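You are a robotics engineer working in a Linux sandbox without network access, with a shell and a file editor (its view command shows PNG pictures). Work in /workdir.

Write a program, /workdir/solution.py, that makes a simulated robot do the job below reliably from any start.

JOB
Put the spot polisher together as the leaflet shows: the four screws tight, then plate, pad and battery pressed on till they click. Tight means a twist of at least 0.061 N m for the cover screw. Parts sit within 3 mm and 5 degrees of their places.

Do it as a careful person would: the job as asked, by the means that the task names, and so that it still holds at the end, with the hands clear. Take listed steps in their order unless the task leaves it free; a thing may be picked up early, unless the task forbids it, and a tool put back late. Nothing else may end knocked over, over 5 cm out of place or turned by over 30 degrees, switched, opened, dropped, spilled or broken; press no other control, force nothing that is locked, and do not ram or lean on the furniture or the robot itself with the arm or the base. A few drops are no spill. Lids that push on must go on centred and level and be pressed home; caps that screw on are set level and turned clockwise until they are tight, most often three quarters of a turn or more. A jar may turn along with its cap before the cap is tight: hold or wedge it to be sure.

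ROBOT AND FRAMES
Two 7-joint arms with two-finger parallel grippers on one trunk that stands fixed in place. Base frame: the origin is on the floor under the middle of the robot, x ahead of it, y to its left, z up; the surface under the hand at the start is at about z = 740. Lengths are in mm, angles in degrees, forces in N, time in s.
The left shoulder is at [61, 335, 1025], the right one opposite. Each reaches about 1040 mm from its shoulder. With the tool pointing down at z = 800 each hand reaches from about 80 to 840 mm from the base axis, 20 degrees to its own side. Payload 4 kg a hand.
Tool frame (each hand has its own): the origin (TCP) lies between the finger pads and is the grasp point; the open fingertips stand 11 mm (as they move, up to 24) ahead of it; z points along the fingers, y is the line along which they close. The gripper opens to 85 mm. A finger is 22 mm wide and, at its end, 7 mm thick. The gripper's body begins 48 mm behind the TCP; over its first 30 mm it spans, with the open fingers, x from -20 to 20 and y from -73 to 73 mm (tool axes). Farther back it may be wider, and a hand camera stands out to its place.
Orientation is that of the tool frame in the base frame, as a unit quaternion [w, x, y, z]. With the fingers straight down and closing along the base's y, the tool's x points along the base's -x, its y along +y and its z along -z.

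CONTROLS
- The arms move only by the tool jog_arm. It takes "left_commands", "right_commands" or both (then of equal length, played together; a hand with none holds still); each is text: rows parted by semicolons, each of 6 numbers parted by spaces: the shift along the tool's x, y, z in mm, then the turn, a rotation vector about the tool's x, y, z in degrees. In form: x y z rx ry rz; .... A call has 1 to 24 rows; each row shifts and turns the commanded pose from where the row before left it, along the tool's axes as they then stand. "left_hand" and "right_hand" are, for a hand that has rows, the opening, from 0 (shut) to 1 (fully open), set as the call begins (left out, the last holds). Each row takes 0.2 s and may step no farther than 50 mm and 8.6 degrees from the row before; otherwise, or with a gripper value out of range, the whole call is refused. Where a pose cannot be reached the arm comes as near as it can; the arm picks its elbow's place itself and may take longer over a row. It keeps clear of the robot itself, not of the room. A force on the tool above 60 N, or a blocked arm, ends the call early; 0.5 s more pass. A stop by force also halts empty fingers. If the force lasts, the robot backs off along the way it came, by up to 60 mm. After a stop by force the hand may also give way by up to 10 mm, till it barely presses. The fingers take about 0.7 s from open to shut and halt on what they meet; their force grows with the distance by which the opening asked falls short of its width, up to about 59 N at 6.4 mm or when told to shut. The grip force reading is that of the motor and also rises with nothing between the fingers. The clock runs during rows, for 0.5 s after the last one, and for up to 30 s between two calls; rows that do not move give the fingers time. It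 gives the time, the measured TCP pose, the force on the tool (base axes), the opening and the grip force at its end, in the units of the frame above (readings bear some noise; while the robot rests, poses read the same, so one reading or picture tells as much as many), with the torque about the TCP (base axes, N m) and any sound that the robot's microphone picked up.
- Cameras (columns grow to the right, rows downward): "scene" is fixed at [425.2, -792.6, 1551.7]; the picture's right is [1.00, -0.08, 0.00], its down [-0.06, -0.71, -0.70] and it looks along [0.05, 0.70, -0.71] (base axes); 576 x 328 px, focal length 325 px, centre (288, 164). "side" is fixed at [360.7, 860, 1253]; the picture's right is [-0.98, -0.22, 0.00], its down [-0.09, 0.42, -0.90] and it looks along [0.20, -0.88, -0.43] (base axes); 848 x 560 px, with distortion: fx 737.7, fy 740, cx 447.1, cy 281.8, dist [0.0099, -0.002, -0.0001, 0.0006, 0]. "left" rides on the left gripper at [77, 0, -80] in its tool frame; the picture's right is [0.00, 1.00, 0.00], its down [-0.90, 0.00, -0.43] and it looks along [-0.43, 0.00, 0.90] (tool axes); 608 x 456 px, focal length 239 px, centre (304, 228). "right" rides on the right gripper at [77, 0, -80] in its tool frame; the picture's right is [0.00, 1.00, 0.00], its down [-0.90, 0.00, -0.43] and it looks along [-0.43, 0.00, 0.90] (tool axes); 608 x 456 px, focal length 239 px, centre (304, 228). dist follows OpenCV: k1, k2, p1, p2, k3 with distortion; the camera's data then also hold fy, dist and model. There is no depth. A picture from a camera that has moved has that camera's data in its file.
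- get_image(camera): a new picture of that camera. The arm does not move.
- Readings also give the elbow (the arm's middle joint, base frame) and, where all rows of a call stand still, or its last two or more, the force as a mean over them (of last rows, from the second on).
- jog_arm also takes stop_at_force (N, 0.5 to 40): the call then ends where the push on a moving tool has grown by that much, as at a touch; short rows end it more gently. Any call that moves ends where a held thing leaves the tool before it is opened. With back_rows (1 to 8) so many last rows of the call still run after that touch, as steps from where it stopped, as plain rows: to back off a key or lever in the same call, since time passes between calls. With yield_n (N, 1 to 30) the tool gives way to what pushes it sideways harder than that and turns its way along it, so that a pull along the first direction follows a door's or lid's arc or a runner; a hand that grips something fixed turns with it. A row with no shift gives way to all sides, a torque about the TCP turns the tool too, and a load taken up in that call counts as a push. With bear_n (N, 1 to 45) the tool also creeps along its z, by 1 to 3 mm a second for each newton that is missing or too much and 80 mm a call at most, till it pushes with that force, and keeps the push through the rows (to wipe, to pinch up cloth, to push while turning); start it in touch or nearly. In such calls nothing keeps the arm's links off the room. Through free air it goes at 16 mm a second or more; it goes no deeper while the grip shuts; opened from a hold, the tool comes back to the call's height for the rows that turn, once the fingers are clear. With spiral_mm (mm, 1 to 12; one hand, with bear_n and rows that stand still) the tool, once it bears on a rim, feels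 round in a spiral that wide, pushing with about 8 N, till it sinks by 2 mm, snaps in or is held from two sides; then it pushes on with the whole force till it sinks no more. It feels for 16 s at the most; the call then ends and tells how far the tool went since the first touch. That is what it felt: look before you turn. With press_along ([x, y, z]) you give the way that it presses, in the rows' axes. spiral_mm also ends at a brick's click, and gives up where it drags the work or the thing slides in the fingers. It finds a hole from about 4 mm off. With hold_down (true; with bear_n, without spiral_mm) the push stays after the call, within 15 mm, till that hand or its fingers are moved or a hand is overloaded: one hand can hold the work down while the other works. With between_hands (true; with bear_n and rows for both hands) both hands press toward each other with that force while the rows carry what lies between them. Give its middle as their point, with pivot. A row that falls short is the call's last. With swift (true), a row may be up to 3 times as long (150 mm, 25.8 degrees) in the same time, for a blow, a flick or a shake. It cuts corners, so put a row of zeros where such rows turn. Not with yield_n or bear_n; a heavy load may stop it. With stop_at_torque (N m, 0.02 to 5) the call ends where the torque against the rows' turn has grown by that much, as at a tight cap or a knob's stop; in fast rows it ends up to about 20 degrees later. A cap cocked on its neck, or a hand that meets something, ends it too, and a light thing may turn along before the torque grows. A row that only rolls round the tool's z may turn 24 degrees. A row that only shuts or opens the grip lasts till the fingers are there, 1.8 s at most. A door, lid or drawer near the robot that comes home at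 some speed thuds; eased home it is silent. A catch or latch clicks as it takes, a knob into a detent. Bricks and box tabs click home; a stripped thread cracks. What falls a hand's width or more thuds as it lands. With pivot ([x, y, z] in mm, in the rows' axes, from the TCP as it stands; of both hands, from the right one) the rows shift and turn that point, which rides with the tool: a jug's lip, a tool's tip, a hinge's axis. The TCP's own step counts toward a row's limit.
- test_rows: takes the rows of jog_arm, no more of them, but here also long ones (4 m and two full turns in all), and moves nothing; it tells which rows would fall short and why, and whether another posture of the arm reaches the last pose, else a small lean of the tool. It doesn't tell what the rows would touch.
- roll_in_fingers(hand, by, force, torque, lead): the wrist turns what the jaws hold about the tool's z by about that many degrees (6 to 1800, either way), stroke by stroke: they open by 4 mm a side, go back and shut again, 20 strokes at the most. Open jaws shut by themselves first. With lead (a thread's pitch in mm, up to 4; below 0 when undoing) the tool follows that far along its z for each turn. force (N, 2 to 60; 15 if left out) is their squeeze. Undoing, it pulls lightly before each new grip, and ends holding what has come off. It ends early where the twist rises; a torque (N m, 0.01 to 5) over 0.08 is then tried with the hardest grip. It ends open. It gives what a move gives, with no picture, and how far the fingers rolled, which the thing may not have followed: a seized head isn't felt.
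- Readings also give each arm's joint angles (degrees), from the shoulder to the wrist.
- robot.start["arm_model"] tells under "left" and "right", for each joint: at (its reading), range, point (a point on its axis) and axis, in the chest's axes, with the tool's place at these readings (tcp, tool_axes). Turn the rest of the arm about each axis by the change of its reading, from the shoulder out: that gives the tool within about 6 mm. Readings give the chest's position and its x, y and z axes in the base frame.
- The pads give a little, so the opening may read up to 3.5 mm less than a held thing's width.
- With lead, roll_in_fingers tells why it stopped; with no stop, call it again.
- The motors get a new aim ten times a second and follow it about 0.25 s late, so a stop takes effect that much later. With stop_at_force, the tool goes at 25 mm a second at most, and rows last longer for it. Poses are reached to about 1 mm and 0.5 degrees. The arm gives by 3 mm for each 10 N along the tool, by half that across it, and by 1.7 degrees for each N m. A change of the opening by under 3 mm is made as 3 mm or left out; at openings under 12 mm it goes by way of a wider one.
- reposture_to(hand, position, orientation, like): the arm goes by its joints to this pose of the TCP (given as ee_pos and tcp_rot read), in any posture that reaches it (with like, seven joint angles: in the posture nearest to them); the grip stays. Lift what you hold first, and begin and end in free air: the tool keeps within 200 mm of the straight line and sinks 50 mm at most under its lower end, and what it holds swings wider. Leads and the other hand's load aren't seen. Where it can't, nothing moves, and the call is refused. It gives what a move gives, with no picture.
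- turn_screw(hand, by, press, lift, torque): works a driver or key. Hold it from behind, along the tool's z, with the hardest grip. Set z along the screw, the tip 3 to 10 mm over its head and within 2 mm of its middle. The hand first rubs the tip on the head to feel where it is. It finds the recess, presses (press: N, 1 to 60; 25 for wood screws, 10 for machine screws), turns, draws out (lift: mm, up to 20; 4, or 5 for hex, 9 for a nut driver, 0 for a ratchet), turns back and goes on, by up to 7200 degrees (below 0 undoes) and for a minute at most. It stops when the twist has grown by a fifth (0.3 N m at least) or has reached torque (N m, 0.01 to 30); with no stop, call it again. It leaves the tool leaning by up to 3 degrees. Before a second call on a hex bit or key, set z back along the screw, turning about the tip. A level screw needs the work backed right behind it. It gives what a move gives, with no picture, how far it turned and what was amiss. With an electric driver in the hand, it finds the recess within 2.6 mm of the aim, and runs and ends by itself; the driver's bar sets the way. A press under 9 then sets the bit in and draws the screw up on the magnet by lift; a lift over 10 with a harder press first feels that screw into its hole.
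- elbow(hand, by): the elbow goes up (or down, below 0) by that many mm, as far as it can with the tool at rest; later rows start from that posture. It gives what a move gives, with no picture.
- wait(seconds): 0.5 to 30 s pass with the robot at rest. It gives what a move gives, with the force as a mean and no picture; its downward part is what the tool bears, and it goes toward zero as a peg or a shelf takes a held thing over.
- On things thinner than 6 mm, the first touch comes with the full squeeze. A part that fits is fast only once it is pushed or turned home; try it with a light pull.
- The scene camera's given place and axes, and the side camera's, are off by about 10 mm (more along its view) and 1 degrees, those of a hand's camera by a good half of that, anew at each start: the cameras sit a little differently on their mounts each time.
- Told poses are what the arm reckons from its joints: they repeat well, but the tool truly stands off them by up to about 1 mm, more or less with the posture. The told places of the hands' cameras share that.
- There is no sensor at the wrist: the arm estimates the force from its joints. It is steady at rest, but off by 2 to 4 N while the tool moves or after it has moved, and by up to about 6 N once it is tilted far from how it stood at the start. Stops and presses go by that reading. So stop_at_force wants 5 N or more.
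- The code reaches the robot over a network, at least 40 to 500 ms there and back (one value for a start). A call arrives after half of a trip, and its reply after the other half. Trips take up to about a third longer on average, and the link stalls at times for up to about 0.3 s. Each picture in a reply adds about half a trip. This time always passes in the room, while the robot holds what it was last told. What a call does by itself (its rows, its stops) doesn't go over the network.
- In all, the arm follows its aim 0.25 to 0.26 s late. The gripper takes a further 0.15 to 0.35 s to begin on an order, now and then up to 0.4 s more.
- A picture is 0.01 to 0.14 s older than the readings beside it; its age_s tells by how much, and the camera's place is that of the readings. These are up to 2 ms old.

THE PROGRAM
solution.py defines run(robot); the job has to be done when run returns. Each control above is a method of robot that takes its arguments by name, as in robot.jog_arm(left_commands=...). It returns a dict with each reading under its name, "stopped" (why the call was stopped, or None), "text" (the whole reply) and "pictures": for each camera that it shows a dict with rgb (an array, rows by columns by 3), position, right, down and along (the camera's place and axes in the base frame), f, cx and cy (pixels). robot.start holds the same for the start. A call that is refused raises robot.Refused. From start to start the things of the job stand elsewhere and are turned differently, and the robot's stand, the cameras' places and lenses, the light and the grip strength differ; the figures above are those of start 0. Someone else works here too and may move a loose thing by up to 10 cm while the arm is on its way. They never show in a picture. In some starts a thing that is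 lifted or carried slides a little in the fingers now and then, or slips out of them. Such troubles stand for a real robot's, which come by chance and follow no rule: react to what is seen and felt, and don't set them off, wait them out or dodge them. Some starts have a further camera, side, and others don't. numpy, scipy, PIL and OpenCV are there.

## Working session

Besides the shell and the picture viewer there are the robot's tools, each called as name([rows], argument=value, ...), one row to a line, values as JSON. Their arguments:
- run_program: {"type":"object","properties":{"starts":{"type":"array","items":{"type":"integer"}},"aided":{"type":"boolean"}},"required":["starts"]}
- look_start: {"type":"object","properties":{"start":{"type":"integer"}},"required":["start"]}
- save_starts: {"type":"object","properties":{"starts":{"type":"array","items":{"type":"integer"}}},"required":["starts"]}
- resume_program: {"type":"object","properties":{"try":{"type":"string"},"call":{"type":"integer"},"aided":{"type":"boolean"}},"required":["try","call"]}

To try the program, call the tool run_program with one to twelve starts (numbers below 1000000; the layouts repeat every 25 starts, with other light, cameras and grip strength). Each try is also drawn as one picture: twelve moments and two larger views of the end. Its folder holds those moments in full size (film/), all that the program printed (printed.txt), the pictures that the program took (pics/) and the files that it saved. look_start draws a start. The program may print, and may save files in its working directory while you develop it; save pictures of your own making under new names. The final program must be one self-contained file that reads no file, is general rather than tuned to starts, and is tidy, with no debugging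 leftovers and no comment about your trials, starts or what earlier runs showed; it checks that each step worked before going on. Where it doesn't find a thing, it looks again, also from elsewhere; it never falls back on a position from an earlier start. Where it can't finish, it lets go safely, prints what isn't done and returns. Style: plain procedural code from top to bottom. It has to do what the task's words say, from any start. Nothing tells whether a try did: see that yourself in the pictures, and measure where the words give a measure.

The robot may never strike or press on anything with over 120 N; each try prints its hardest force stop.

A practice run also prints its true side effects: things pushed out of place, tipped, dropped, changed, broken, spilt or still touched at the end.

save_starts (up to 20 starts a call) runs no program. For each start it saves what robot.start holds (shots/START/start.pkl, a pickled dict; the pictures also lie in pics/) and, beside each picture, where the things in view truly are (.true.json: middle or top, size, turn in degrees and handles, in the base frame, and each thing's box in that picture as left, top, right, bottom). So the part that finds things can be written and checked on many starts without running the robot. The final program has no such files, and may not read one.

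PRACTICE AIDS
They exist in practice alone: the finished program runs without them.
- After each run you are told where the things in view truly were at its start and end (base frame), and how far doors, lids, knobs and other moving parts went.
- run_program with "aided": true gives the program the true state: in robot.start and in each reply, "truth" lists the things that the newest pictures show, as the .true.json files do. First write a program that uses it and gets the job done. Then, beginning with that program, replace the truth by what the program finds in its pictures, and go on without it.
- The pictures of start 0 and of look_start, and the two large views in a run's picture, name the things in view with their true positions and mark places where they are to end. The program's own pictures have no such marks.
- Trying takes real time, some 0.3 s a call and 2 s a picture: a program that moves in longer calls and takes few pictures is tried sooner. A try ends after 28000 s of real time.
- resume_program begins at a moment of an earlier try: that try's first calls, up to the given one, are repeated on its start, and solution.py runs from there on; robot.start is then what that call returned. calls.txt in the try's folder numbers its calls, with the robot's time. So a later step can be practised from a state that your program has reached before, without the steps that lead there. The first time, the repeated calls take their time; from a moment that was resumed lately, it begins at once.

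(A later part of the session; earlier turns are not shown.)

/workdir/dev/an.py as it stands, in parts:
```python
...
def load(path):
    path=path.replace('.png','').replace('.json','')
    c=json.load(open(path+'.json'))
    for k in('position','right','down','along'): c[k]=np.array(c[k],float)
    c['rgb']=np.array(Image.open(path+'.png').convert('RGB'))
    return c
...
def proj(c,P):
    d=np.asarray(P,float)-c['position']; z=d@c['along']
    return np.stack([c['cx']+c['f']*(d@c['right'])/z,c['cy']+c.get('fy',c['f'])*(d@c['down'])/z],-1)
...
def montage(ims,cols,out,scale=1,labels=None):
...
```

run_program(starts=[0,15,6,5], aided=true)

```text
start 0: the program ran to its end; ended at 112 s after 79 calls; force stops 0; side effects: none; picture: runs/006_start0/film.png
truly, at the start (base frame, mm): small red bearing middle [677.0, 361.0, 746.0], turned 56.0 degrees; spindle gear middle [771.0, -422.0, 780.0], turned 119.0 degrees; gear cover middle [452.0, 208.0, 751.0], turned -75.0 degrees; large blue bearing middle [682.0, -32.0, 747.0], turned -23.0 degrees; spindle spacer middle [615.0, 224.0, 744.0], turned -126.0 degrees; brass counterweight middle [399.0, -50.0, 746.0], turned 177.0 degrees; head shroud middle [711.0, 80.0, 761.0], turned -39.0 degrees; cover screw middle [670.0, -163.0, 743.0], turned 38.0 degrees; cover screw middle [664.0, -353.0, 743.0], turned 148.0 degrees; cover screw middle [429.0, -454.0, 743.0], turned -5.0 degrees; cover screw middle [492.0, -171.0, 743.0], turned -153.0 degrees; backing plate middle [770.0, -176.0, 755.0], turned 65.0 degrees; spot pad middle [768.0, -44.0, 751.0], turned 78.0 degrees; slim battery pack middle [495.0, -310.0, 769.0], turned 105.0 degrees; tee hex key middle [605.0, -395.0, 797.0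], turned -90.0 degrees
truly, at the end (base frame, mm): small red bearing middle [677.0, 361.0, 746.0], turned 56.0 degrees; spindle gear middle [771.0, -422.0, 780.0], turned 119.0 degrees; gear cover middle [452.0, 208.0, 751.0], turned -75.0 degrees; large blue bearing middle [682.0, -32.0, 747.0], turned -23.0 degrees; spindle spacer middle [615.0, 224.0, 744.0], turned -126.0 degrees; brass counterweight middle [399.0, -50.0, 746.0], turned 177.0 degrees; head shroud middle [711.0, 80.0, 761.0], turned -39.0 degrees; cover screw middle [670.0, -163.0, 743.0], turned 38.0 degrees; cover screw middle [664.0, -353.0, 743.0], turned 148.0 degrees; cover screw middle [429.0, -454.0, 743.0], turned -5.0 degrees; cover screw middle [492.0, -171.0, 743.0], turned -153.0 degrees; backing plate middle [770.0, -176.0, 755.0], turned 65.0 degrees; spot pad middle [768.0, -44.0, 751.0], turned 78.0 degrees; slim battery pack middle [495.0, -310.0, 769.0], turned 105.0 degrees; tee hex key middle [605.0, -395.0, 797.0], turned -90.0 degrees
 [-0.08  0.09 -0.14] None F [-1.0, 0.6, -1.5] clock 70.5 real 3.48 []
snap left H4 real 0.94
go left [ 450.  400. 1000.] err [0.1 1.1 0.4] [-0.21 -0.15  0.15] None F [0.3, -0.1, 0.1] clock 73.7 real 2.68 []
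go right [ 400. -400. 1050.] err [0.  0.1 0. ] [ 0.19 -0.17 -0.13] None F [-0.5, 0.2, -0.8] clock 74.6 real 1.16 []
go right [442.9 -50.  900. ] err [ 1.25 -1.4   1.  ] [ 0.23 -0.08 -0.04] None F [1.0, -0.7, -0.5] clock 77.9 real 2.76 []
go right [442.9 -50.  774. ] err [ 0.45 -0.5   0.1 ] [ 0.09  0.04 -0.13] None F [-0.4, 0.6, -0.3] clock 79.2 real 1.17 []
snap right counterweight0b real 1.07
go right [444.4 -50.  780.3] err [ 0.33 -0.2  -0.42] [ 0.   -0.11 -0.23] None F [0.1, -0.8, 0.0] clock 81.5 real 2.03 []
snap right counterweight1b real 0.84
go right [425.6 -50.  803.4] err [ 0.96 -0.3   0.15] [ 0.25 -0.13 -0.03] None F [-1.1, 0.6, -1.1] clock 85.0 real 3.43 []
snap right counterweight2b real 1.10
go right [414.5 -92.6 780.3] err [ 1.18  0.14 -0.02] [ 0.12 -0.23 -0.05] None F [-0.8, 0.7, 0.4] clock 88.1 real 2.80 []
snap right counterweight3b real 0.88
go right [414.  -91.3 774. ] err [ 0.57 -0.1   0.1 ] [-0.12 -0.21 -0.18] None F [-0.4, 0.5, 0.0] clock 89.7 real 1.32 []
snap right counterweight4b real 0.85
go right [414.  -91.3 854. ] err [ 0.67 -0.7   0.8 ] [-0.13 -0.09 -0.15] None F [-0.9, 0.2, -0.6] clock 92.1 real 2.35 []
go right [414.  -91.3 900. ] err [ 0.37 -0.8   0.1 ] [ 0.    0.   -0.04] None F [-0.1, -0.1, -1.2] clock 93.2 real 1.73 []
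go right [ 472.9 -454.   900. ] err [0.26 0.9  0.6 ] [-0.15 -0.19 -0.21] None F [1.0, 0.3, 0.2] clock 96.5 real 3.37 []
go right [ 472.9 -454.   772. ] err [ 0.36 -0.6   0.1 ] [-0.15 -0.19 -0.21] None F [0.3, -0.9, 0.6] clock 98.5 real 2.55 []
snap right screw0c real 1.26
go right [ 473.5 -454.   780.5] err [ 0.81 -0.6   0.49] [ 0.11  0.   -0.23] None F [-0.8, -0.6, -0.5] clock 100.1 real 1.46 []
snap right screw1c real 0.88
go right [ 453.1 -454.   802.5] err [ 1.8  -1.4   0.95] [0.11 0.01 0.04] None F [-1.6, -0.8, -1.1] clock 104.3 real 4.01 []
snap right screw2c real 1.19
go right [ 444.2 -495.8  780.5] err [ 1.28 -0.89  0.69] [ 0.    0.   -0.05] None F [-0.4, -0.1, 0.1] clock 107.5 real 3.67 []
snap right screw3c real 0.98
go right [ 444.  -495.3  772. ] err [ 0.97 -0.71  0.6 ] [ 0.03 -0.06  0.09] None F [-0.8, -0.5, 1.1] clock 109.2 real 1.78 []
snap right screw4c real 0.84
go right [ 444.  -495.3  852. ] err [ 0.97 -0.81  0.8 ] [-0.09  0.13 -0.15] None F [0.3, -0.1, -0.3] clock 112.4 real 3.36 []

start 15: the program ran to its end; ended at 58 s after 42 calls; force stops 0; side effects: none; picture: runs/006_start15/film.png
truly, at the start (base frame, mm): small red bearing middle [465.0, 121.0, 746.0], turned -177.0 degrees; spindle gear middle [492.0, -100.0, 780.0], turned -178.0 degrees; gear cover middle [578.0, 374.0, 751.0], turned -110.0 degrees; large blue bearing middle [868.0, 387.0, 747.0], turned 65.0 degrees; spindle spacer middle [760.0, 141.0, 744.0], turned 111.0 degrees; brass counterweight middle [736.0, 3.0, 746.0], turned -78.0 degrees; head shroud middle [793.0, 346.0, 761.0], turned -78.0 degrees; cover screw middle [704.0, 82.0, 743.0], turned 146.0 degrees; cover screw middle [845.0, -169.0, 743.0], turned -67.0 degrees; cover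 screw middle [769.0, -364.0, 743.0], turned -26.0 degrees; cover screw middle [523.0, -185.0, 743.0], turned -87.0 degrees; backing plate middle [719.0, 253.0, 755.0], turned -148.0 degrees; spot pad middle [487.0, 35.0, 751.0], turned 100.0 degrees; slim battery pack middle [483.0, -257.0, 769.0], turned 128.0 degrees; tee hex key middle [655.0, -295.0, 797.0], turned -90.0 degrees
truly, at the end (base frame, mm): small red bearing middle [465.0, 121.0, 746.0], turned -177.0 degrees; spindle gear middle [492.0, -100.0, 780.0], turned -178.0 degrees; gear cover middle [578.0, 374.0, 751.0], turned -110.0 degrees; large blue bearing middle [868.0, 387.0, 747.0], turned 65.0 degrees; spindle spacer middle [760.0, 141.0, 744.0], turned 111.0 degrees; brass counterweight middle [736.0, 3.0, 746.0], turned -78.0 degrees; head shroud middle [793.0, 346.0, 761.0], turned -78.0 degrees; cover screw middle [704.0, 82.0, 743.0], turned 146.0 degrees; cover screw middle [845.0, -169.0, 743.0], turned -67.0 degrees; cover screw middle [769.0, -364.0, 743.0], turned -26.0 degrees; cover screw middle [523.0, -185.0, 743.0], turned -87.0 degrees; backing plate middle [719.0, 253.0, 755.0], turned -148.0 degrees; spot pad middle [487.0, 35.0, 751.0], turned 100.0 degrees; slim battery pack middle [483.0, -257.0, 769.0], turned 128.0 degrees; tee hex key middle [655.0, -295.0, 797.0], turned -90.0 degrees
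al 2.48 []
go left [ 502.    76.3 1000. ] err [0.68 0.14 0.9 ] [-0.34 -0.06  0.15] None F [-1.5, 1.2, 0.5] clock 22.5 real 1.72 []
go left [ 400.  400. 1050.] err [ 0.   0.2 -0.9] [-0.35 -0.45 -0.09] None F [-0.2, 0.4, -0.2] clock 24.8 real 2.66 []
go right [ 400. -400. 1050.] err [-0.3  0.4  0.3] [ 0.14  0.08 -0.02] None F [2.0, -0.6, -0.4] clock 25.7 real 0.87 []
go right [ 535.7 -100.   900. ] err [-1.41  0.5  -0.5 ] [-0.32  0.04  0.17] None F [1.2, -0.6, 0.5] clock 28.3 real 2.29 []
go right [ 535.7 -100.   847.2] err [-0.61  0.   -0.21] [-0.11 -0.08  0.02] None F [0.8, 0.9, -0.4] clock 29.4 real 1.38 []
snap right gear0s real 0.92
go right [ 522.7 -100.   877.4] err [-0.48 -0.5   0.06] [ 0.23  0.   -0.11] None F [0.6, -0.7, -1.3] clock 31.0 real 1.25 []
snap right gear1s real 0.98
go right [ 476.1 -100.   882.4] err [-0.14 -0.1  -0.03] [-0.11  0.23 -0.04] None F [0.6, 0.5, 1.5] clock 34.0 real 2.90 []
snap right gear2s real 1.27
go right [ 502.5 -128.8  877.4] err [-0.39  0.83  0.46] [0.16 0.03 0.2 ] None F [0.5, 0.8, 0.9] clock 37.3 real 2.78 []
snap right gear3s real 0.96
go right [ 507.  -141.1  847.2] err [0.05 0.18 0.09] [ 0.06 -0.22  0.06] None F [1.7, 1.9, 0.9] clock 39.0 real 1.56 []
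snap right gear4s real 1.21
go right [ 507.  -141.1  927.2] err [-0.45  0.08  0.59] [ 0.13  0.09 -0.04] None F [1.9, 0.5, -0.4] clock 41.5 real 1.92 []
go right [ 507.  -141.1  927.2] err [-0.45  0.18  0.29] [ 0.15  0.21 -0.17] None F [2.0, 0.4, -0.3] clock 42.3 real 0.95 []
go right [ 526.8 -257.   900. ] err [-0.36  0.    0.5 ] [ 0.32 -0.08 -0.17] None F [0.8, -0.1, 0.0] clock 43.8 real 1.72 []
go right [ 526.8 -257.   830.2] err [-0.46  0.3  -0.61] [-0.04 -0.08 -0.23] None F [0.2, 1.3, -2.2] clock 44.9 real 1.48 []
snap right pack0s real 1.28
go right [ 515.3 -257.   860.7] err [-0.78 -0.1   0.15] [-0.11 -0.23  0.11] None F [-0.2, -1.1, -1.6] clock 46.6 real 1.71 []
snap right pack1s real 0.93
go right [ 471.8 -257.   867.6] err [-0.67  0.   -0.31] [ 0.28 -0.35  0.23] None F [2.7, 0.2, 0.8] clock 50.9 real 3.93 []
snap right pack2s real 1.17
go right [ 494.  -287.3  860.7] err [-0.64  0.13  0.25] [-0.25  0.04 -0.05] None F [1.0, 0.5, 0.7] clock 53.9 real 2.51 []
snap right pack3s real 0.97
go right [ 498.  -298.1  830.2] err [-0.47  0.52 -0.21] [ 0.06 -0.22  0.06] None F [0.7, 0.2, 0.1] clock 55.6 real 1.68 []
snap right pack4s real 0.89
go right [ 498.  -298.1  910.2] err [-0.47 -0.18 -0.11] [-0.07  0.25  0.08] None F [1.4, -0.1, -2.1] clock 58.0 real 2.41 []

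start 6: the program ran to its end; ended at 48 s after 40 calls; force stops 0; side effects: none; picture: runs/006_start6/film.png
truly, at the start (base frame, mm): small red bearing middle [470.0, 331.0, 746.0], turned -142.0 degrees; spindle gear middle [799.0, -333.0, 780.0], turned -105.0 degrees; gear cover middle [807.0, 315.0, 751.0], turned 34.0 degrees; large blue bearing middle [523.0, 102.0, 747.0], turned -84.0 degrees; spindle spacer middle [819.0, 8.0, 744.0], turned -173.0 degrees; brass counterweight middle [504.0, 179.0, 746.0], turned -48.0 degrees; head shroud middle [372.0, 178.0, 761.0], turned 112.0 degrees; cover screw middle [531.0, -307.0, 743.0], turned -107.0 degrees; cover screw middle [499.0, -304.0, 743.0], turned 103.0 degrees; cover screw middle [477.0, -391.0, 743.0], turned 164.0 degrees; cover screw middle [778.0, 24.0, 743.0], turned 8.0 degrees; backing plate middle [466.0, -2.0, 755.0], turned 86.0 degrees; spot pad middle [718.0, 207.0, 751.0], turned -138.0 degrees; slim battery pack middle [822.0, -75.0, 769.0], turned -4.0 degrees; tee hex key middle [655.0, -295.0, 797.0], turned -90.0 degrees
truly, at the end (base frame, mm): small red bearing middle [470.0, 331.0, 746.0], turned -142.0 degrees; spindle gear middle [799.0, -333.0, 780.0], turned -105.0 degrees; gear cover middle [807.0, 315.0, 751.0], turned 34.0 degrees; large blue bearing middle [523.0, 102.0, 747.0], turned -84.0 degrees; spindle spacer middle [819.0, 8.0, 744.0], turned -173.0 degrees; brass counterweight middle [504.0, 179.0, 746.0], turned -48.0 degrees; head shroud middle [372.0, 178.0, 761.0], turned 112.0 degrees; cover screw middle [531.0, -307.0, 743.0], turned -107.0 degrees; cover screw middle [499.0, -304.0, 743.0], turned 103.0 degrees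; cover screw middle [477.0, -391.0, 743.0], turned 164.0 degrees; cover screw middle [778.0, 24.0, 743.0], turned 8.0 degrees; backing plate middle [466.0, -2.0, 755.0], turned 86.0 degrees; spot pad middle [718.0, 207.0, 751.0], turned -138.0 degrees; slim battery pack middle [822.0, -75.0, 769.0], turned -4.0 degrees; tee hex key middle [655.0, -295.0, 797.0], turned -90.0 degrees
p left plate3b real 1.04
go left [481.   39.2 793. ] err [  5.9  -34.62  19.9 ] [ 33.86 -45.54 -53.62] None F [2.3, 2.1, -0.9] clock 13.8 real 1.07 []
snap left plate4b real 0.99
go left [486.9   4.6 892.9] err [  0.2   1.2 -78.3] [  5.27 -33.22  -8.01] None F [2.9, 1.8, -0.6] clock 15.0 real 1.15 []
go left [487.1   5.8 900. ] err [-0.5  0.   0.1] [-0.09  0.01 -0.51] None F [2.6, -0.5, -1.4] clock 16.5 real 1.59 []
go left [566.9 102.  900. ] err [-0.54 -1.2  -0.2 ] [-0.06  0.28 -0.34] None F [-0.7, -1.0, 1.3] clock 18.6 real 2.52 []
go left [566.9 102.  776. ] err [-0.94  0.    0.9 ] [ 0.13 -0.08  0.09] None F [-5.0, 0.3, 6.7] clock 20.0 real 1.38 []
snap left bearing0l real 0.94
go left [568.2 102.  781.9] err [0.29 0.1  0.5 ] [ 0.11  0.23 -0.46] None F [-0.2, 0.7, 0.5] clock 21.6 real 1.58 []
snap left bearing1l real 1.22
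go left [549.2 102.  804.7] err [0.12 0.3  0.76] [ 0.12 -0.13 -0.32] None F [3.2, 0.3, -2.6] clock 23.7 real 1.83 []
snap left bearing2l real 0.98
go left [538.5 144.5 781.9] err [-3.16 -3.09  1.7 ] [-0.23  0.12 -0.52] None F [-4.2, -2.6, 3.8] clock 28.5 real 4.05 []
snap left bearing3l real 1.21
go left [538.  143.3 776. ] err [-5.63 -4.19  5.2 ] [ 0.09 -1.11 -1.15] None F [-15.4, -7.4, 12.8] clock 30.1 real 1.73 []
snap left bearing4l real 0.97
go left [532.4 139.1 861.2] err [11.   7.2 -5.9] [0.39 1.12 1.09] None F [-0.5, -1.3, 0.7] clock 32.5 real 2.03 []
go left [543.4 146.3 900. ] err [-0.5 -0.4 -0.6] [-0.13  0.09  0.23] None F [1.4, -0.3, 1.9] clock 33.4 real 0.87 []
go left [415.8 178.  900. ] err [-0.7 -1.  -0.6] [-0.07 -0.42  0.25] None F [-0.9, -1.1, 1.1] clock 34.9 real 1.38 []
go left [415.8 178.  817.1] err [-0.7  -1.7  -0.81] [-0.05  0.04  0.36] None F [0.2, -2.0, 2.6] clock 36.1 real 1.55 []
snap left shroud0h real 0.99
go left [405.6 178.  847.7] err [-0.44 -1.2  -0.94] [-0.23 -0.23  0.23] None F [0.2, -0.6, 0.5] clock 37.8 real 1.32 []
snap left shroud1h real 0.99
go left [364.7 178.  856.4] err [ 8.7  -1.5  -2.17] [-0.26  9.15  0.39] None F [2.4, 0.9, -0.8] clock 40.6 real 3.35 []
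snap left shroud2h real 1.31
go left [383.5 209.6 847.7] err [-0.01 -0.01 -0.64] [-0.03 -0.16  0.05] None F [1.2, -1.3, 1.4] clock 43.6 real 3.06 []
snap left shroud3h real 0.89
go left [387.  219.2 817.1] err [ 0.52 -0.26 -0.11] [ 0.09 -0.28 -0.22] None F [2.6, -0.8, 2.7] clock 45.2 real 1.45 []
snap left shroud4h real 0.96
go left [387.  219.2 897.1] err [0.32 0.34 0.59] [ 0.19 -0.43  0.15] None F [1.3, 0.6, 1.1] clock 47.6 real 2.00 []

start 5: the program ran to its end; ended at 48 s after 34 calls; force stops 0; side effects: none; picture: runs/006_start5/film.png
truly, at the start (base frame, mm): small red bearing middle [522.0, 374.0, 746.0], turned 161.0 degrees; spindle gear middle [453.0, -355.0, 755.0], turned -72.0 degrees; gear cover middle [534.0, 220.0, 751.0], turned 18.0 degrees; large blue bearing middle [690.0, -42.0, 747.0], turned 18.0 degrees; spindle spacer middle [771.0, -38.0, 744.0], turned -20.0 degrees; brass counterweight middle [432.0, 0.0, 746.0], turned 9.0 degrees; head shroud middle [718.0, 138.0, 761.0], turned -141.0 degrees; cover screw middle [387.0, -184.0, 743.0], turned 155.0 degrees; cover screw middle [799.0, -304.0, 743.0], turned -51.0 degrees; cover screw middle [712.0, -288.0, 754.0], turned 125.0 degrees; cover screw middle [411.0, -66.0, 743.0], turned -104.0 degrees; backing plate middle [642.0, -257.0, 755.0], turned 130.0 degrees; spot pad middle [709.0, 325.0, 751.0], turned -5.0 degrees; slim battery pack middle [756.0, -408.0, 769.0], turned -151.0 degrees; tee hex key middle [605.0, -345.0, 797.0], turned -90.0 degrees
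truly, at the end (base frame, mm): small red bearing middle [522.0, 374.0, 746.0], turned 161.0 degrees; spindle gear middle [453.0, -355.0, 755.0], turned -72.0 degrees; gear cover middle [534.0, 220.0, 751.0], turned 18.0 degrees; large blue bearing middle [690.0, -42.0, 747.0], turned 18.0 degrees; spindle spacer middle [771.0, -38.0, 744.0], turned -20.0 degrees; brass counterweight middle [432.0, 0.0, 746.0], turned 9.0 degrees; head shroud middle [718.0, 138.0, 761.0], turned -141.0 degrees; cover screw middle [387.0, -184.0, 743.0], turned 155.0 degrees; cover screw middle [799.0, -304.0, 743.0], turned -51.0 degrees; cover screw middle [712.0, -288.0, 754.0], turned 125.0 degrees; cover screw middle [411.0, -66.0, 743.0], turned -104.0 degrees; backing plate middle [642.0, -257.0, 755.0], turned 130.0 degrees; spot pad middle [709.0, 325.0, 751.0], turned -5.0 degrees; slim battery pack middle [756.0, -408.0, 769.0], turned -151.0 degrees; tee hex key middle [605.0, -345.0, 797.0], turned -90.0 degrees; polisher leaflet middle [939.0, 51.0, 873.0], turned -91.0 degrees

go right [ 496.7 -355.   822.2] err [0.29 0.1  0.69] [0.   0.04 0.  ] None F [0.7, 1.7, 0.8] clock 11.0 real 1.61 []
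snap right gear0s real 1.46
go right [ 483.7 -355.   852.4] err [-0.38  0.4   0.06] [0. 0. 0.] None F [-0.5, 1.4, -1.1] clock 13.0 real 1.88 []
snap right gear1s real 1.15
go right [ 437.1 -355.   857.4] err [ 9.46  0.3  -0.43] [ 0.29  8.09 -0.14] None F [0.6, 1.7, -0.9] clock 16.3 real 2.92 []
snap right gear2s real 1.61
go right [ 463.5 -383.8  852.4] err [ 1.01 -0.47 -0.44] [-0.22  0.29  0.2 ] None F [2.6, 3.2, -2.1] clock 19.7 real 3.23 []
snap right gear3s real 1.04
go right [ 468.  -396.1  822.2] err [ 0.95  0.08 -0.11] [-0.12 -0.15  0.41] None F [-0.2, 1.9, 0.2] clock 21.7 real 1.85 []
snap right gear4s real 1.34
go right [ 468.  -396.1  902.2] err [0.95 0.48 0.09] [-0.21  0.15  0.42] None F [-0.5, 1.1, -1.5] clock 24.5 real 2.19 []
go right [ 468.  -396.1  902.2] err [ 1.05  0.38 -0.31] [-0.07  0.25  0.19] None F [-0.3, 1.1, -1.6] clock 25.5 real 1.09 []
go right [ 595.7 -275.   900. ] err [ 0.81  1.   -1.1 ] [-0.47  0.33 -0.07] None F [-2.5, -0.5, 0.4] clock 27.2 real 1.55 []
go right [ 595.7 -275.   882. ] err [ 0.51  0.2  -0.6 ] [-0.35  0.1  -0.08] None F [0.5, 1.3, 2.3] clock 28.3 real 1.39 []
snap right K0 real 1.03
go right [ 600.3 -345.   918.6] err [ 0.8   1.8  -0.77] [-0.23  0.11  0.34] None F [1.0, 3.0, 0.7] clock 30.8 real 2.04 []
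snap right K1 real 1.09
go right [ 587.8 -335.   882. ] err [ 1.04  0.25 -1.  ] [-0.45  0.05  0.19] None F [1.1, 2.9, -0.4] clock 34.3 real 2.90 []
snap right K2 real 1.69
go right [ 587.8 -335.   900. ] err [ 0.84  0.15 -0.5 ] [-0.45  0.05  0.19] None F [2.8, 0.6, -1.2] clock 35.9 real 1.19 []
go right [ 684.4 -275.   900. ] err [ 0.22 -0.1  -0.1 ] [-0.11  0.23  0.11] None F [-1.0, -0.6, -0.1] clock 38.1 real 2.00 []
go right [ 684.4 -275.   882. ] err [ 0.72  0.5  -0.5 ] [-0.23  0.11 -0.11] None F [-0.8, 2.4, 1.7] clock 39.2 real 0.98 []
snap right K3 real 1.26
go right [ 684.4 -275.   900. ] err [-0.48  0.   -1.9 ] [-0.23  0.23  0.  ] None F [1.0, 1.2, -0.7] clock 40.8 real 1.60 []
go right [ 608.3 -125.   900. ] err [-0.13  0.7  -1.4 ] [-0.54 -0.18  0.3 ] None F [2.2, 1.1, 1.9] clock 42.5 real 1.50 []
go right [ 608.3 -125.   837. ] err [ 0.57 -0.2  -1.8 ] [-0.41 -0.05  0.4 ] None F [0.5, 0.8, 2.6] clock 43.7 real 1.22 []
snap right K4 real 1.19
go right [ 584.1 -132.1  861.5] err [-0.1  -0.5  -1.28] [-0.36  0.07  0.1 ] None F [0.4, 2.4, -1.1] clock 46.9 real 3.54 []
snap right K5 real 1.51
```

```bash
cd /workdir; ls -la --time-style=full-iso runs/*/printed.txt runs/*/solution.py; ls runs/006*/*.pkl runs/007*/*.pkl runs/008*/*.pkl runs/009*/*.pkl | wc -l
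```

```text
-rw-r--r-- 1 agent agent 3179 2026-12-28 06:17:33.240792546 +0000 runs/004_start0/printed.txt
-rw-r--r-- 1 agent agent 2553 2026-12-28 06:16:54.868871703 +0000 runs/004_start0/solution.py
-rw-r--r-- 1 agent agent 2957 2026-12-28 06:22:20.175190487 +0000 runs/005_start0/printed.txt
-rw-r--r-- 1 agent agent 2833 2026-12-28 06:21:33.376802233 +0000 runs/005_start0/solution.py
-rw-r--r-- 1 agent agent 6775 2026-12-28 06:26:04.063198670 +0000 runs/006_start0/printed.txt
-rw-r--r-- 1 agent agent 4397 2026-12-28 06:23:46.008292167 +0000 runs/006_start0/solution.py
-rw-r--r-- 1 agent agent 3677 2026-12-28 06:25:00.484949608 +0000 runs/006_start15/printed.txt
-rw-r--r-- 1 agent agent 4397 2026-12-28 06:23:45.079828052 +0000 runs/006_start15/solution.py
-rw-r--r-- 1 agent agent 3075 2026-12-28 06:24:45.783233774 +0000 runs/006_start5/printed.txt
-rw-r--r-- 1 agent agent 4397 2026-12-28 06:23:44.753865362 +0000 runs/006_start5/solution.py
-rw-r--r-- 1 agent agent 3415 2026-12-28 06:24:52.520529073 +0000 runs/006_start6/printed.txt
-rw-r--r-- 1 agent agent 4397 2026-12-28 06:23:47.419864983 +0000 runs/006_start6/solution.py
71ls: cannot access 'runs/007*/*.pkl': No such file or directory
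ls: cannot access 'runs/008*/*.pkl': No such file or directory
ls: cannot access 'runs/009*/*.pkl': No such file or directory
```

```bash
cd /workdir; cat >> dev/an.py <<'E'
import pickle
def lp(path):
    p,r=pickle.load(open(path if path.endswith('.pkl') else path+'.pkl','rb')); p['r']=r; return p
def crop(c,P,half,s=3):
    u,v=proj(c,P); u=int(round(u));v=int(round(v))
    im=Image.fromarray(c['rgb']).crop((u-half,v-half,u+half,v+half)).resize((2*half*s,2*half*s),Image.BICUBIC)
    return im
E
head -20 runs/006_start6/printed.txt | cut -c1-170; python3 - <<'E'
import sys; sys.path.insert(0,'dev')
from an import *
ims=[]
for i in (0,1,2,4):
    ims.append(crop(lp(f'runs/006_start0/H{i}'),[580,35,795],110,2))
for i in (0,1,2,3):
    ims.append(crop(lp(f'runs/006_start0/cover{i}g'),[452,208,750],110,2))
for i in (0,1,2,3):
    ims.append(crop(lp(f'runs/006_start0/counterweight{i}b'),[399,-50,746],55,4))
montage(ims,4,'tmp/a.png')
E
```

```text
go right [ 400. -400. 1050.] err [-0.1 -0.3  0.2] [ 0.11 -0.03  0.09] None F [-0.8, 3.1, 1.4] clock 2.2 real 2.78 []
go left [ 514.2  357.9 1022.3] err [ 0.  -0.1  0.1] [0. 0. 0.] None F [1.6, 0.4, -0.2] clock 3.1 real 1.00 []
go left [509.9  -2.  900. ] err [-0.57 29.8   9.  ] [-0.13 -1.81 -0.09] None F [-1.0, -0.3, 2.6] clock 6.2 real 3.38 []
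go left [509.9  -2.  793. ] err [-0.97  9.1  29.1 ] [-0.15 -0.55 -0.21] None F [-0.7, 0.0, 2.6] clock 7.5 real 2.16 []
snap left plate0b real 1.04
go left [509.9  -2.  794.8] err [0.25 0.6  0.08] [-0.23 -0.11  0.  ] None F [2.3, -0.3, 2.5] clock 9.0 real 1.65 []
snap left plate1b real 0.97
go left [488.2  -2.  816. ] err [-0.24  0.4   0.12] [-0.43 -0.13 -0.16] None F [2.3, 3.0, -3.0] clock 11.0 real 2.05 []
snap left plate2b real 1.01
go left [481.   39.2 794.8] err [  5.8  -34.91  18.28] [ 20.29 -29.82 -57.09] None F [2.3, 2.1, -0.9] clock 12.7 real 1.73 []
snap left plate3b real 1.04
go left [481.   39.2 793. ] err [  5.9  -34.62  19.9 ] [ 33.86 -45.54 -53.62] None F [2.3, 2.1, -0.9] clock 13.8 real 1.07 []
snap left plate4b real 0.99
go left [486.9   4.6 892.9] err [  0.2   1.2 -78.3] [  5.27 -33.22  -8.01] None F [2.9, 1.8, -0.6] clock 15.0 real 1.15 []
go left [487.1   5.8 900. ] err [-0.5  0.   0.1] [-0.09  0.01 -0.51] None F [2.6, -0.5, -1.4] clock 16.5 real 1.59 []
go left [566.9 102.  900. ] err [-0.54 -1.2  -0.2 ] [-0.06  0.28 -0.34] None F [-0.7, -1.0, 1.3] clock 18.6 real 2.52 []
go left [566.9 102.  776. ] err [-0.94  0.    0.9 ] [ 0.13 -0.08  0.09] None F [-5.0, 0.3, 6.7] clock 20.0 real 1.38 []
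snap left bearing0l real 0.94
go left [568.2 102.  781.9] err [0.29 0.1  0.5 ] [ 0.11  0.23 -0.46] None F [-0.2, 0.7, 0.5] clock 21.6 real 1.58 []
snap left bearing1l real 1.22
```

View /workdir/tmp/a.png

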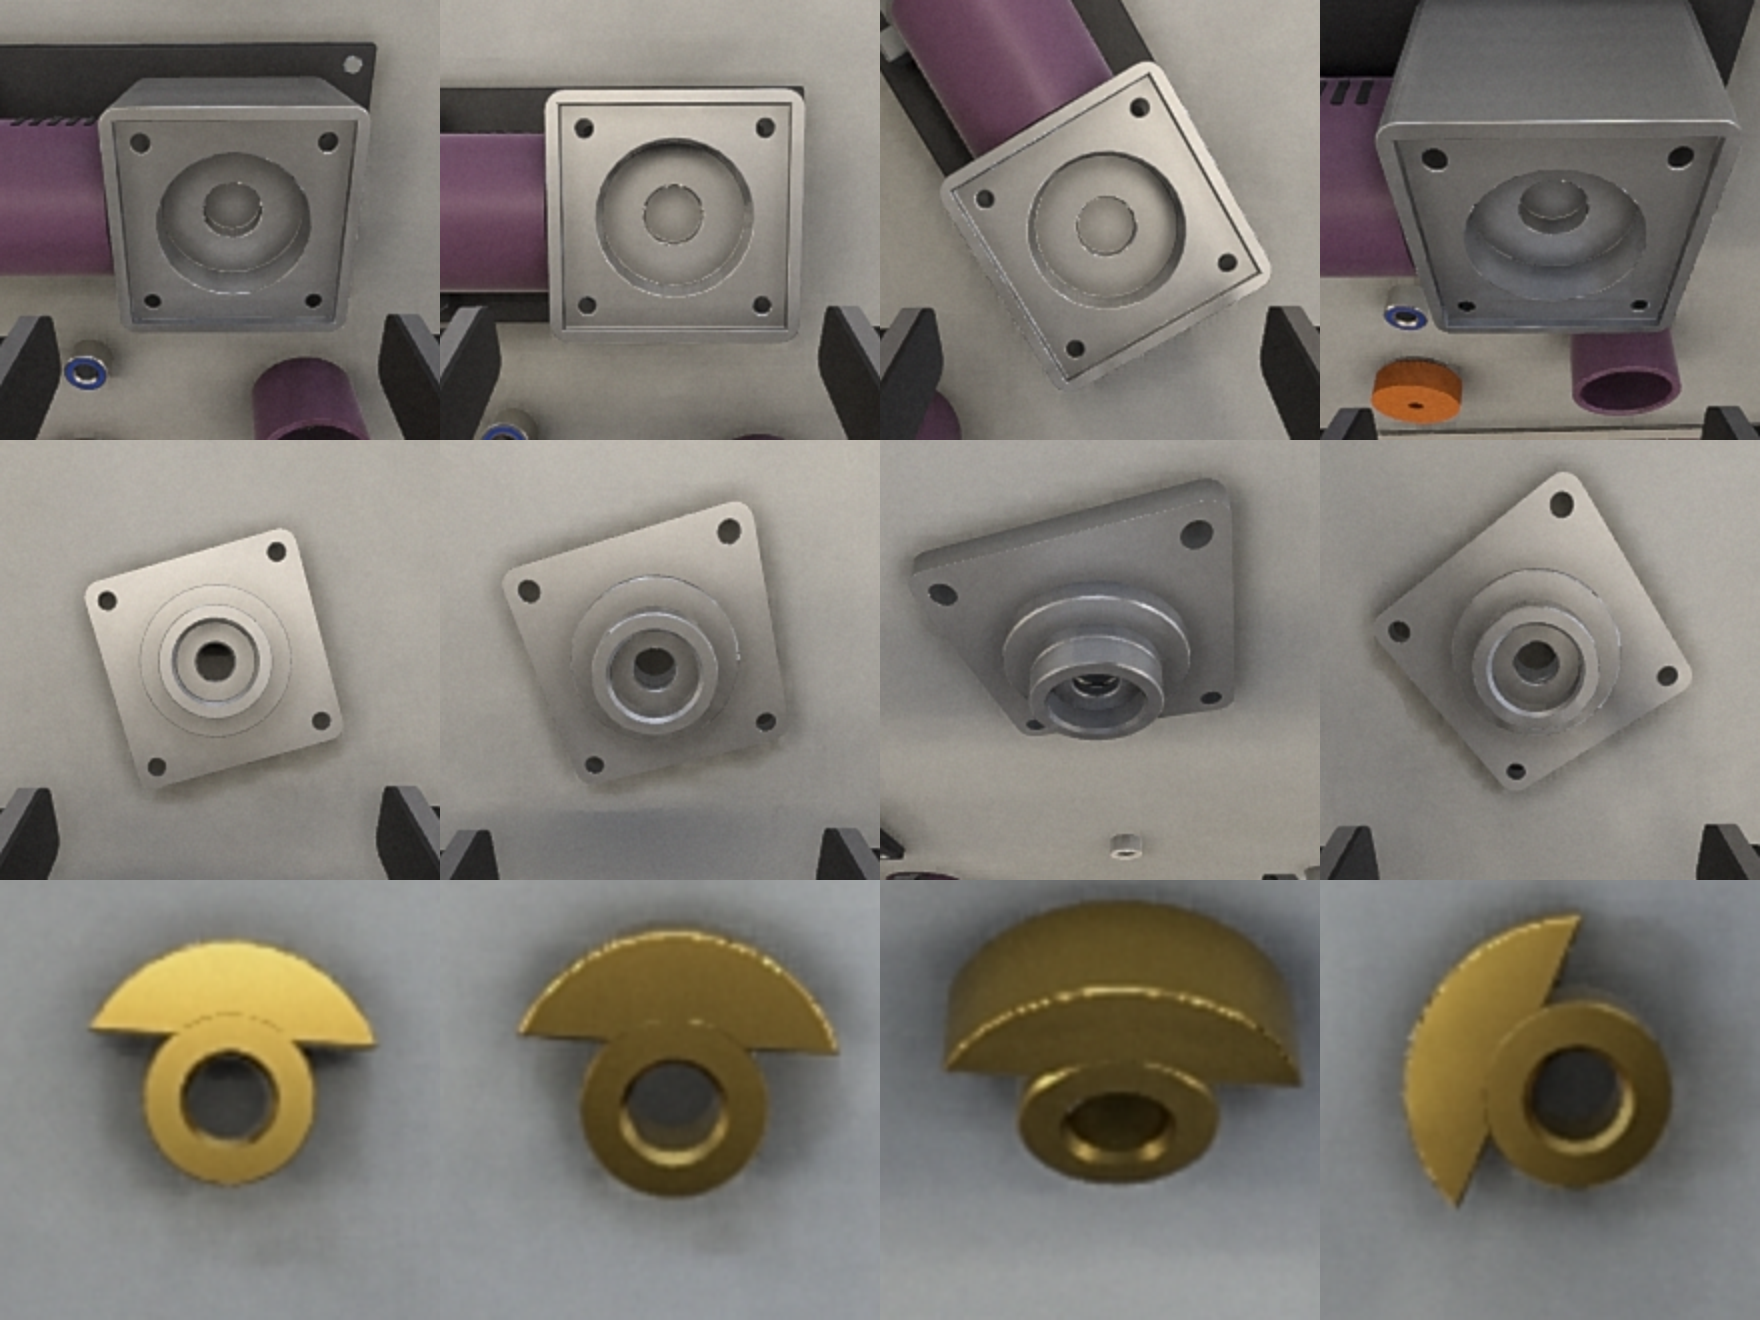

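```bash
cd /workdir; python3 - <<'E'
import sys; sys.path.insert(0,'dev')
from an import *
ims=[]
for i in (0,2):
    ims.append(crop(lp(f'runs/006_start0/spacer{i}s'),[615,224,744],30,5))
    ims.append(crop(lp(f'runs/006_start0/bearing{i}s'),[677,361,746],30,5))
    ims.append(crop(lp(f'runs/006_start6/bearing{i}l'),[523,102,746],30,5))
    ims.append(crop(lp(f'runs/006_start0/screw{i}c'),[429,-454,743],30,5))
    ims.append(crop(lp(f'runs/006_start6/plate{i}b'),[466,-2,755],75,2))
    ims.append(crop(lp(f'runs/006_start15/pad{i}s'),[487,35,751],75,2))
for i in (0,1,2):
    ims.append(crop(lp(f'runs/006_start15/gear{i}s'),[492,-100,780],75,2))
for i in (0,1,2):
    ims.append(crop(lp(f'runs/006_start5/gear{i}s'),[453,-355,755],75,2))
for i in (0,1,2,3):
    ims.append(crop(lp(f'runs/006_start15/pack{i}s'),[483,-257,775],75,2))
for i in (0,2):
    ims.append(crop(lp(f'runs/006_start6/shroud{i}h'),[372,178,765],75,2))
montage(ims,6,'tmp/a.png')
montage([lp(f'runs/006_start5/K{i}')['rgb'] for i in range(6)],3,'tmp/b.png')
E
```

```text
(no output)
```

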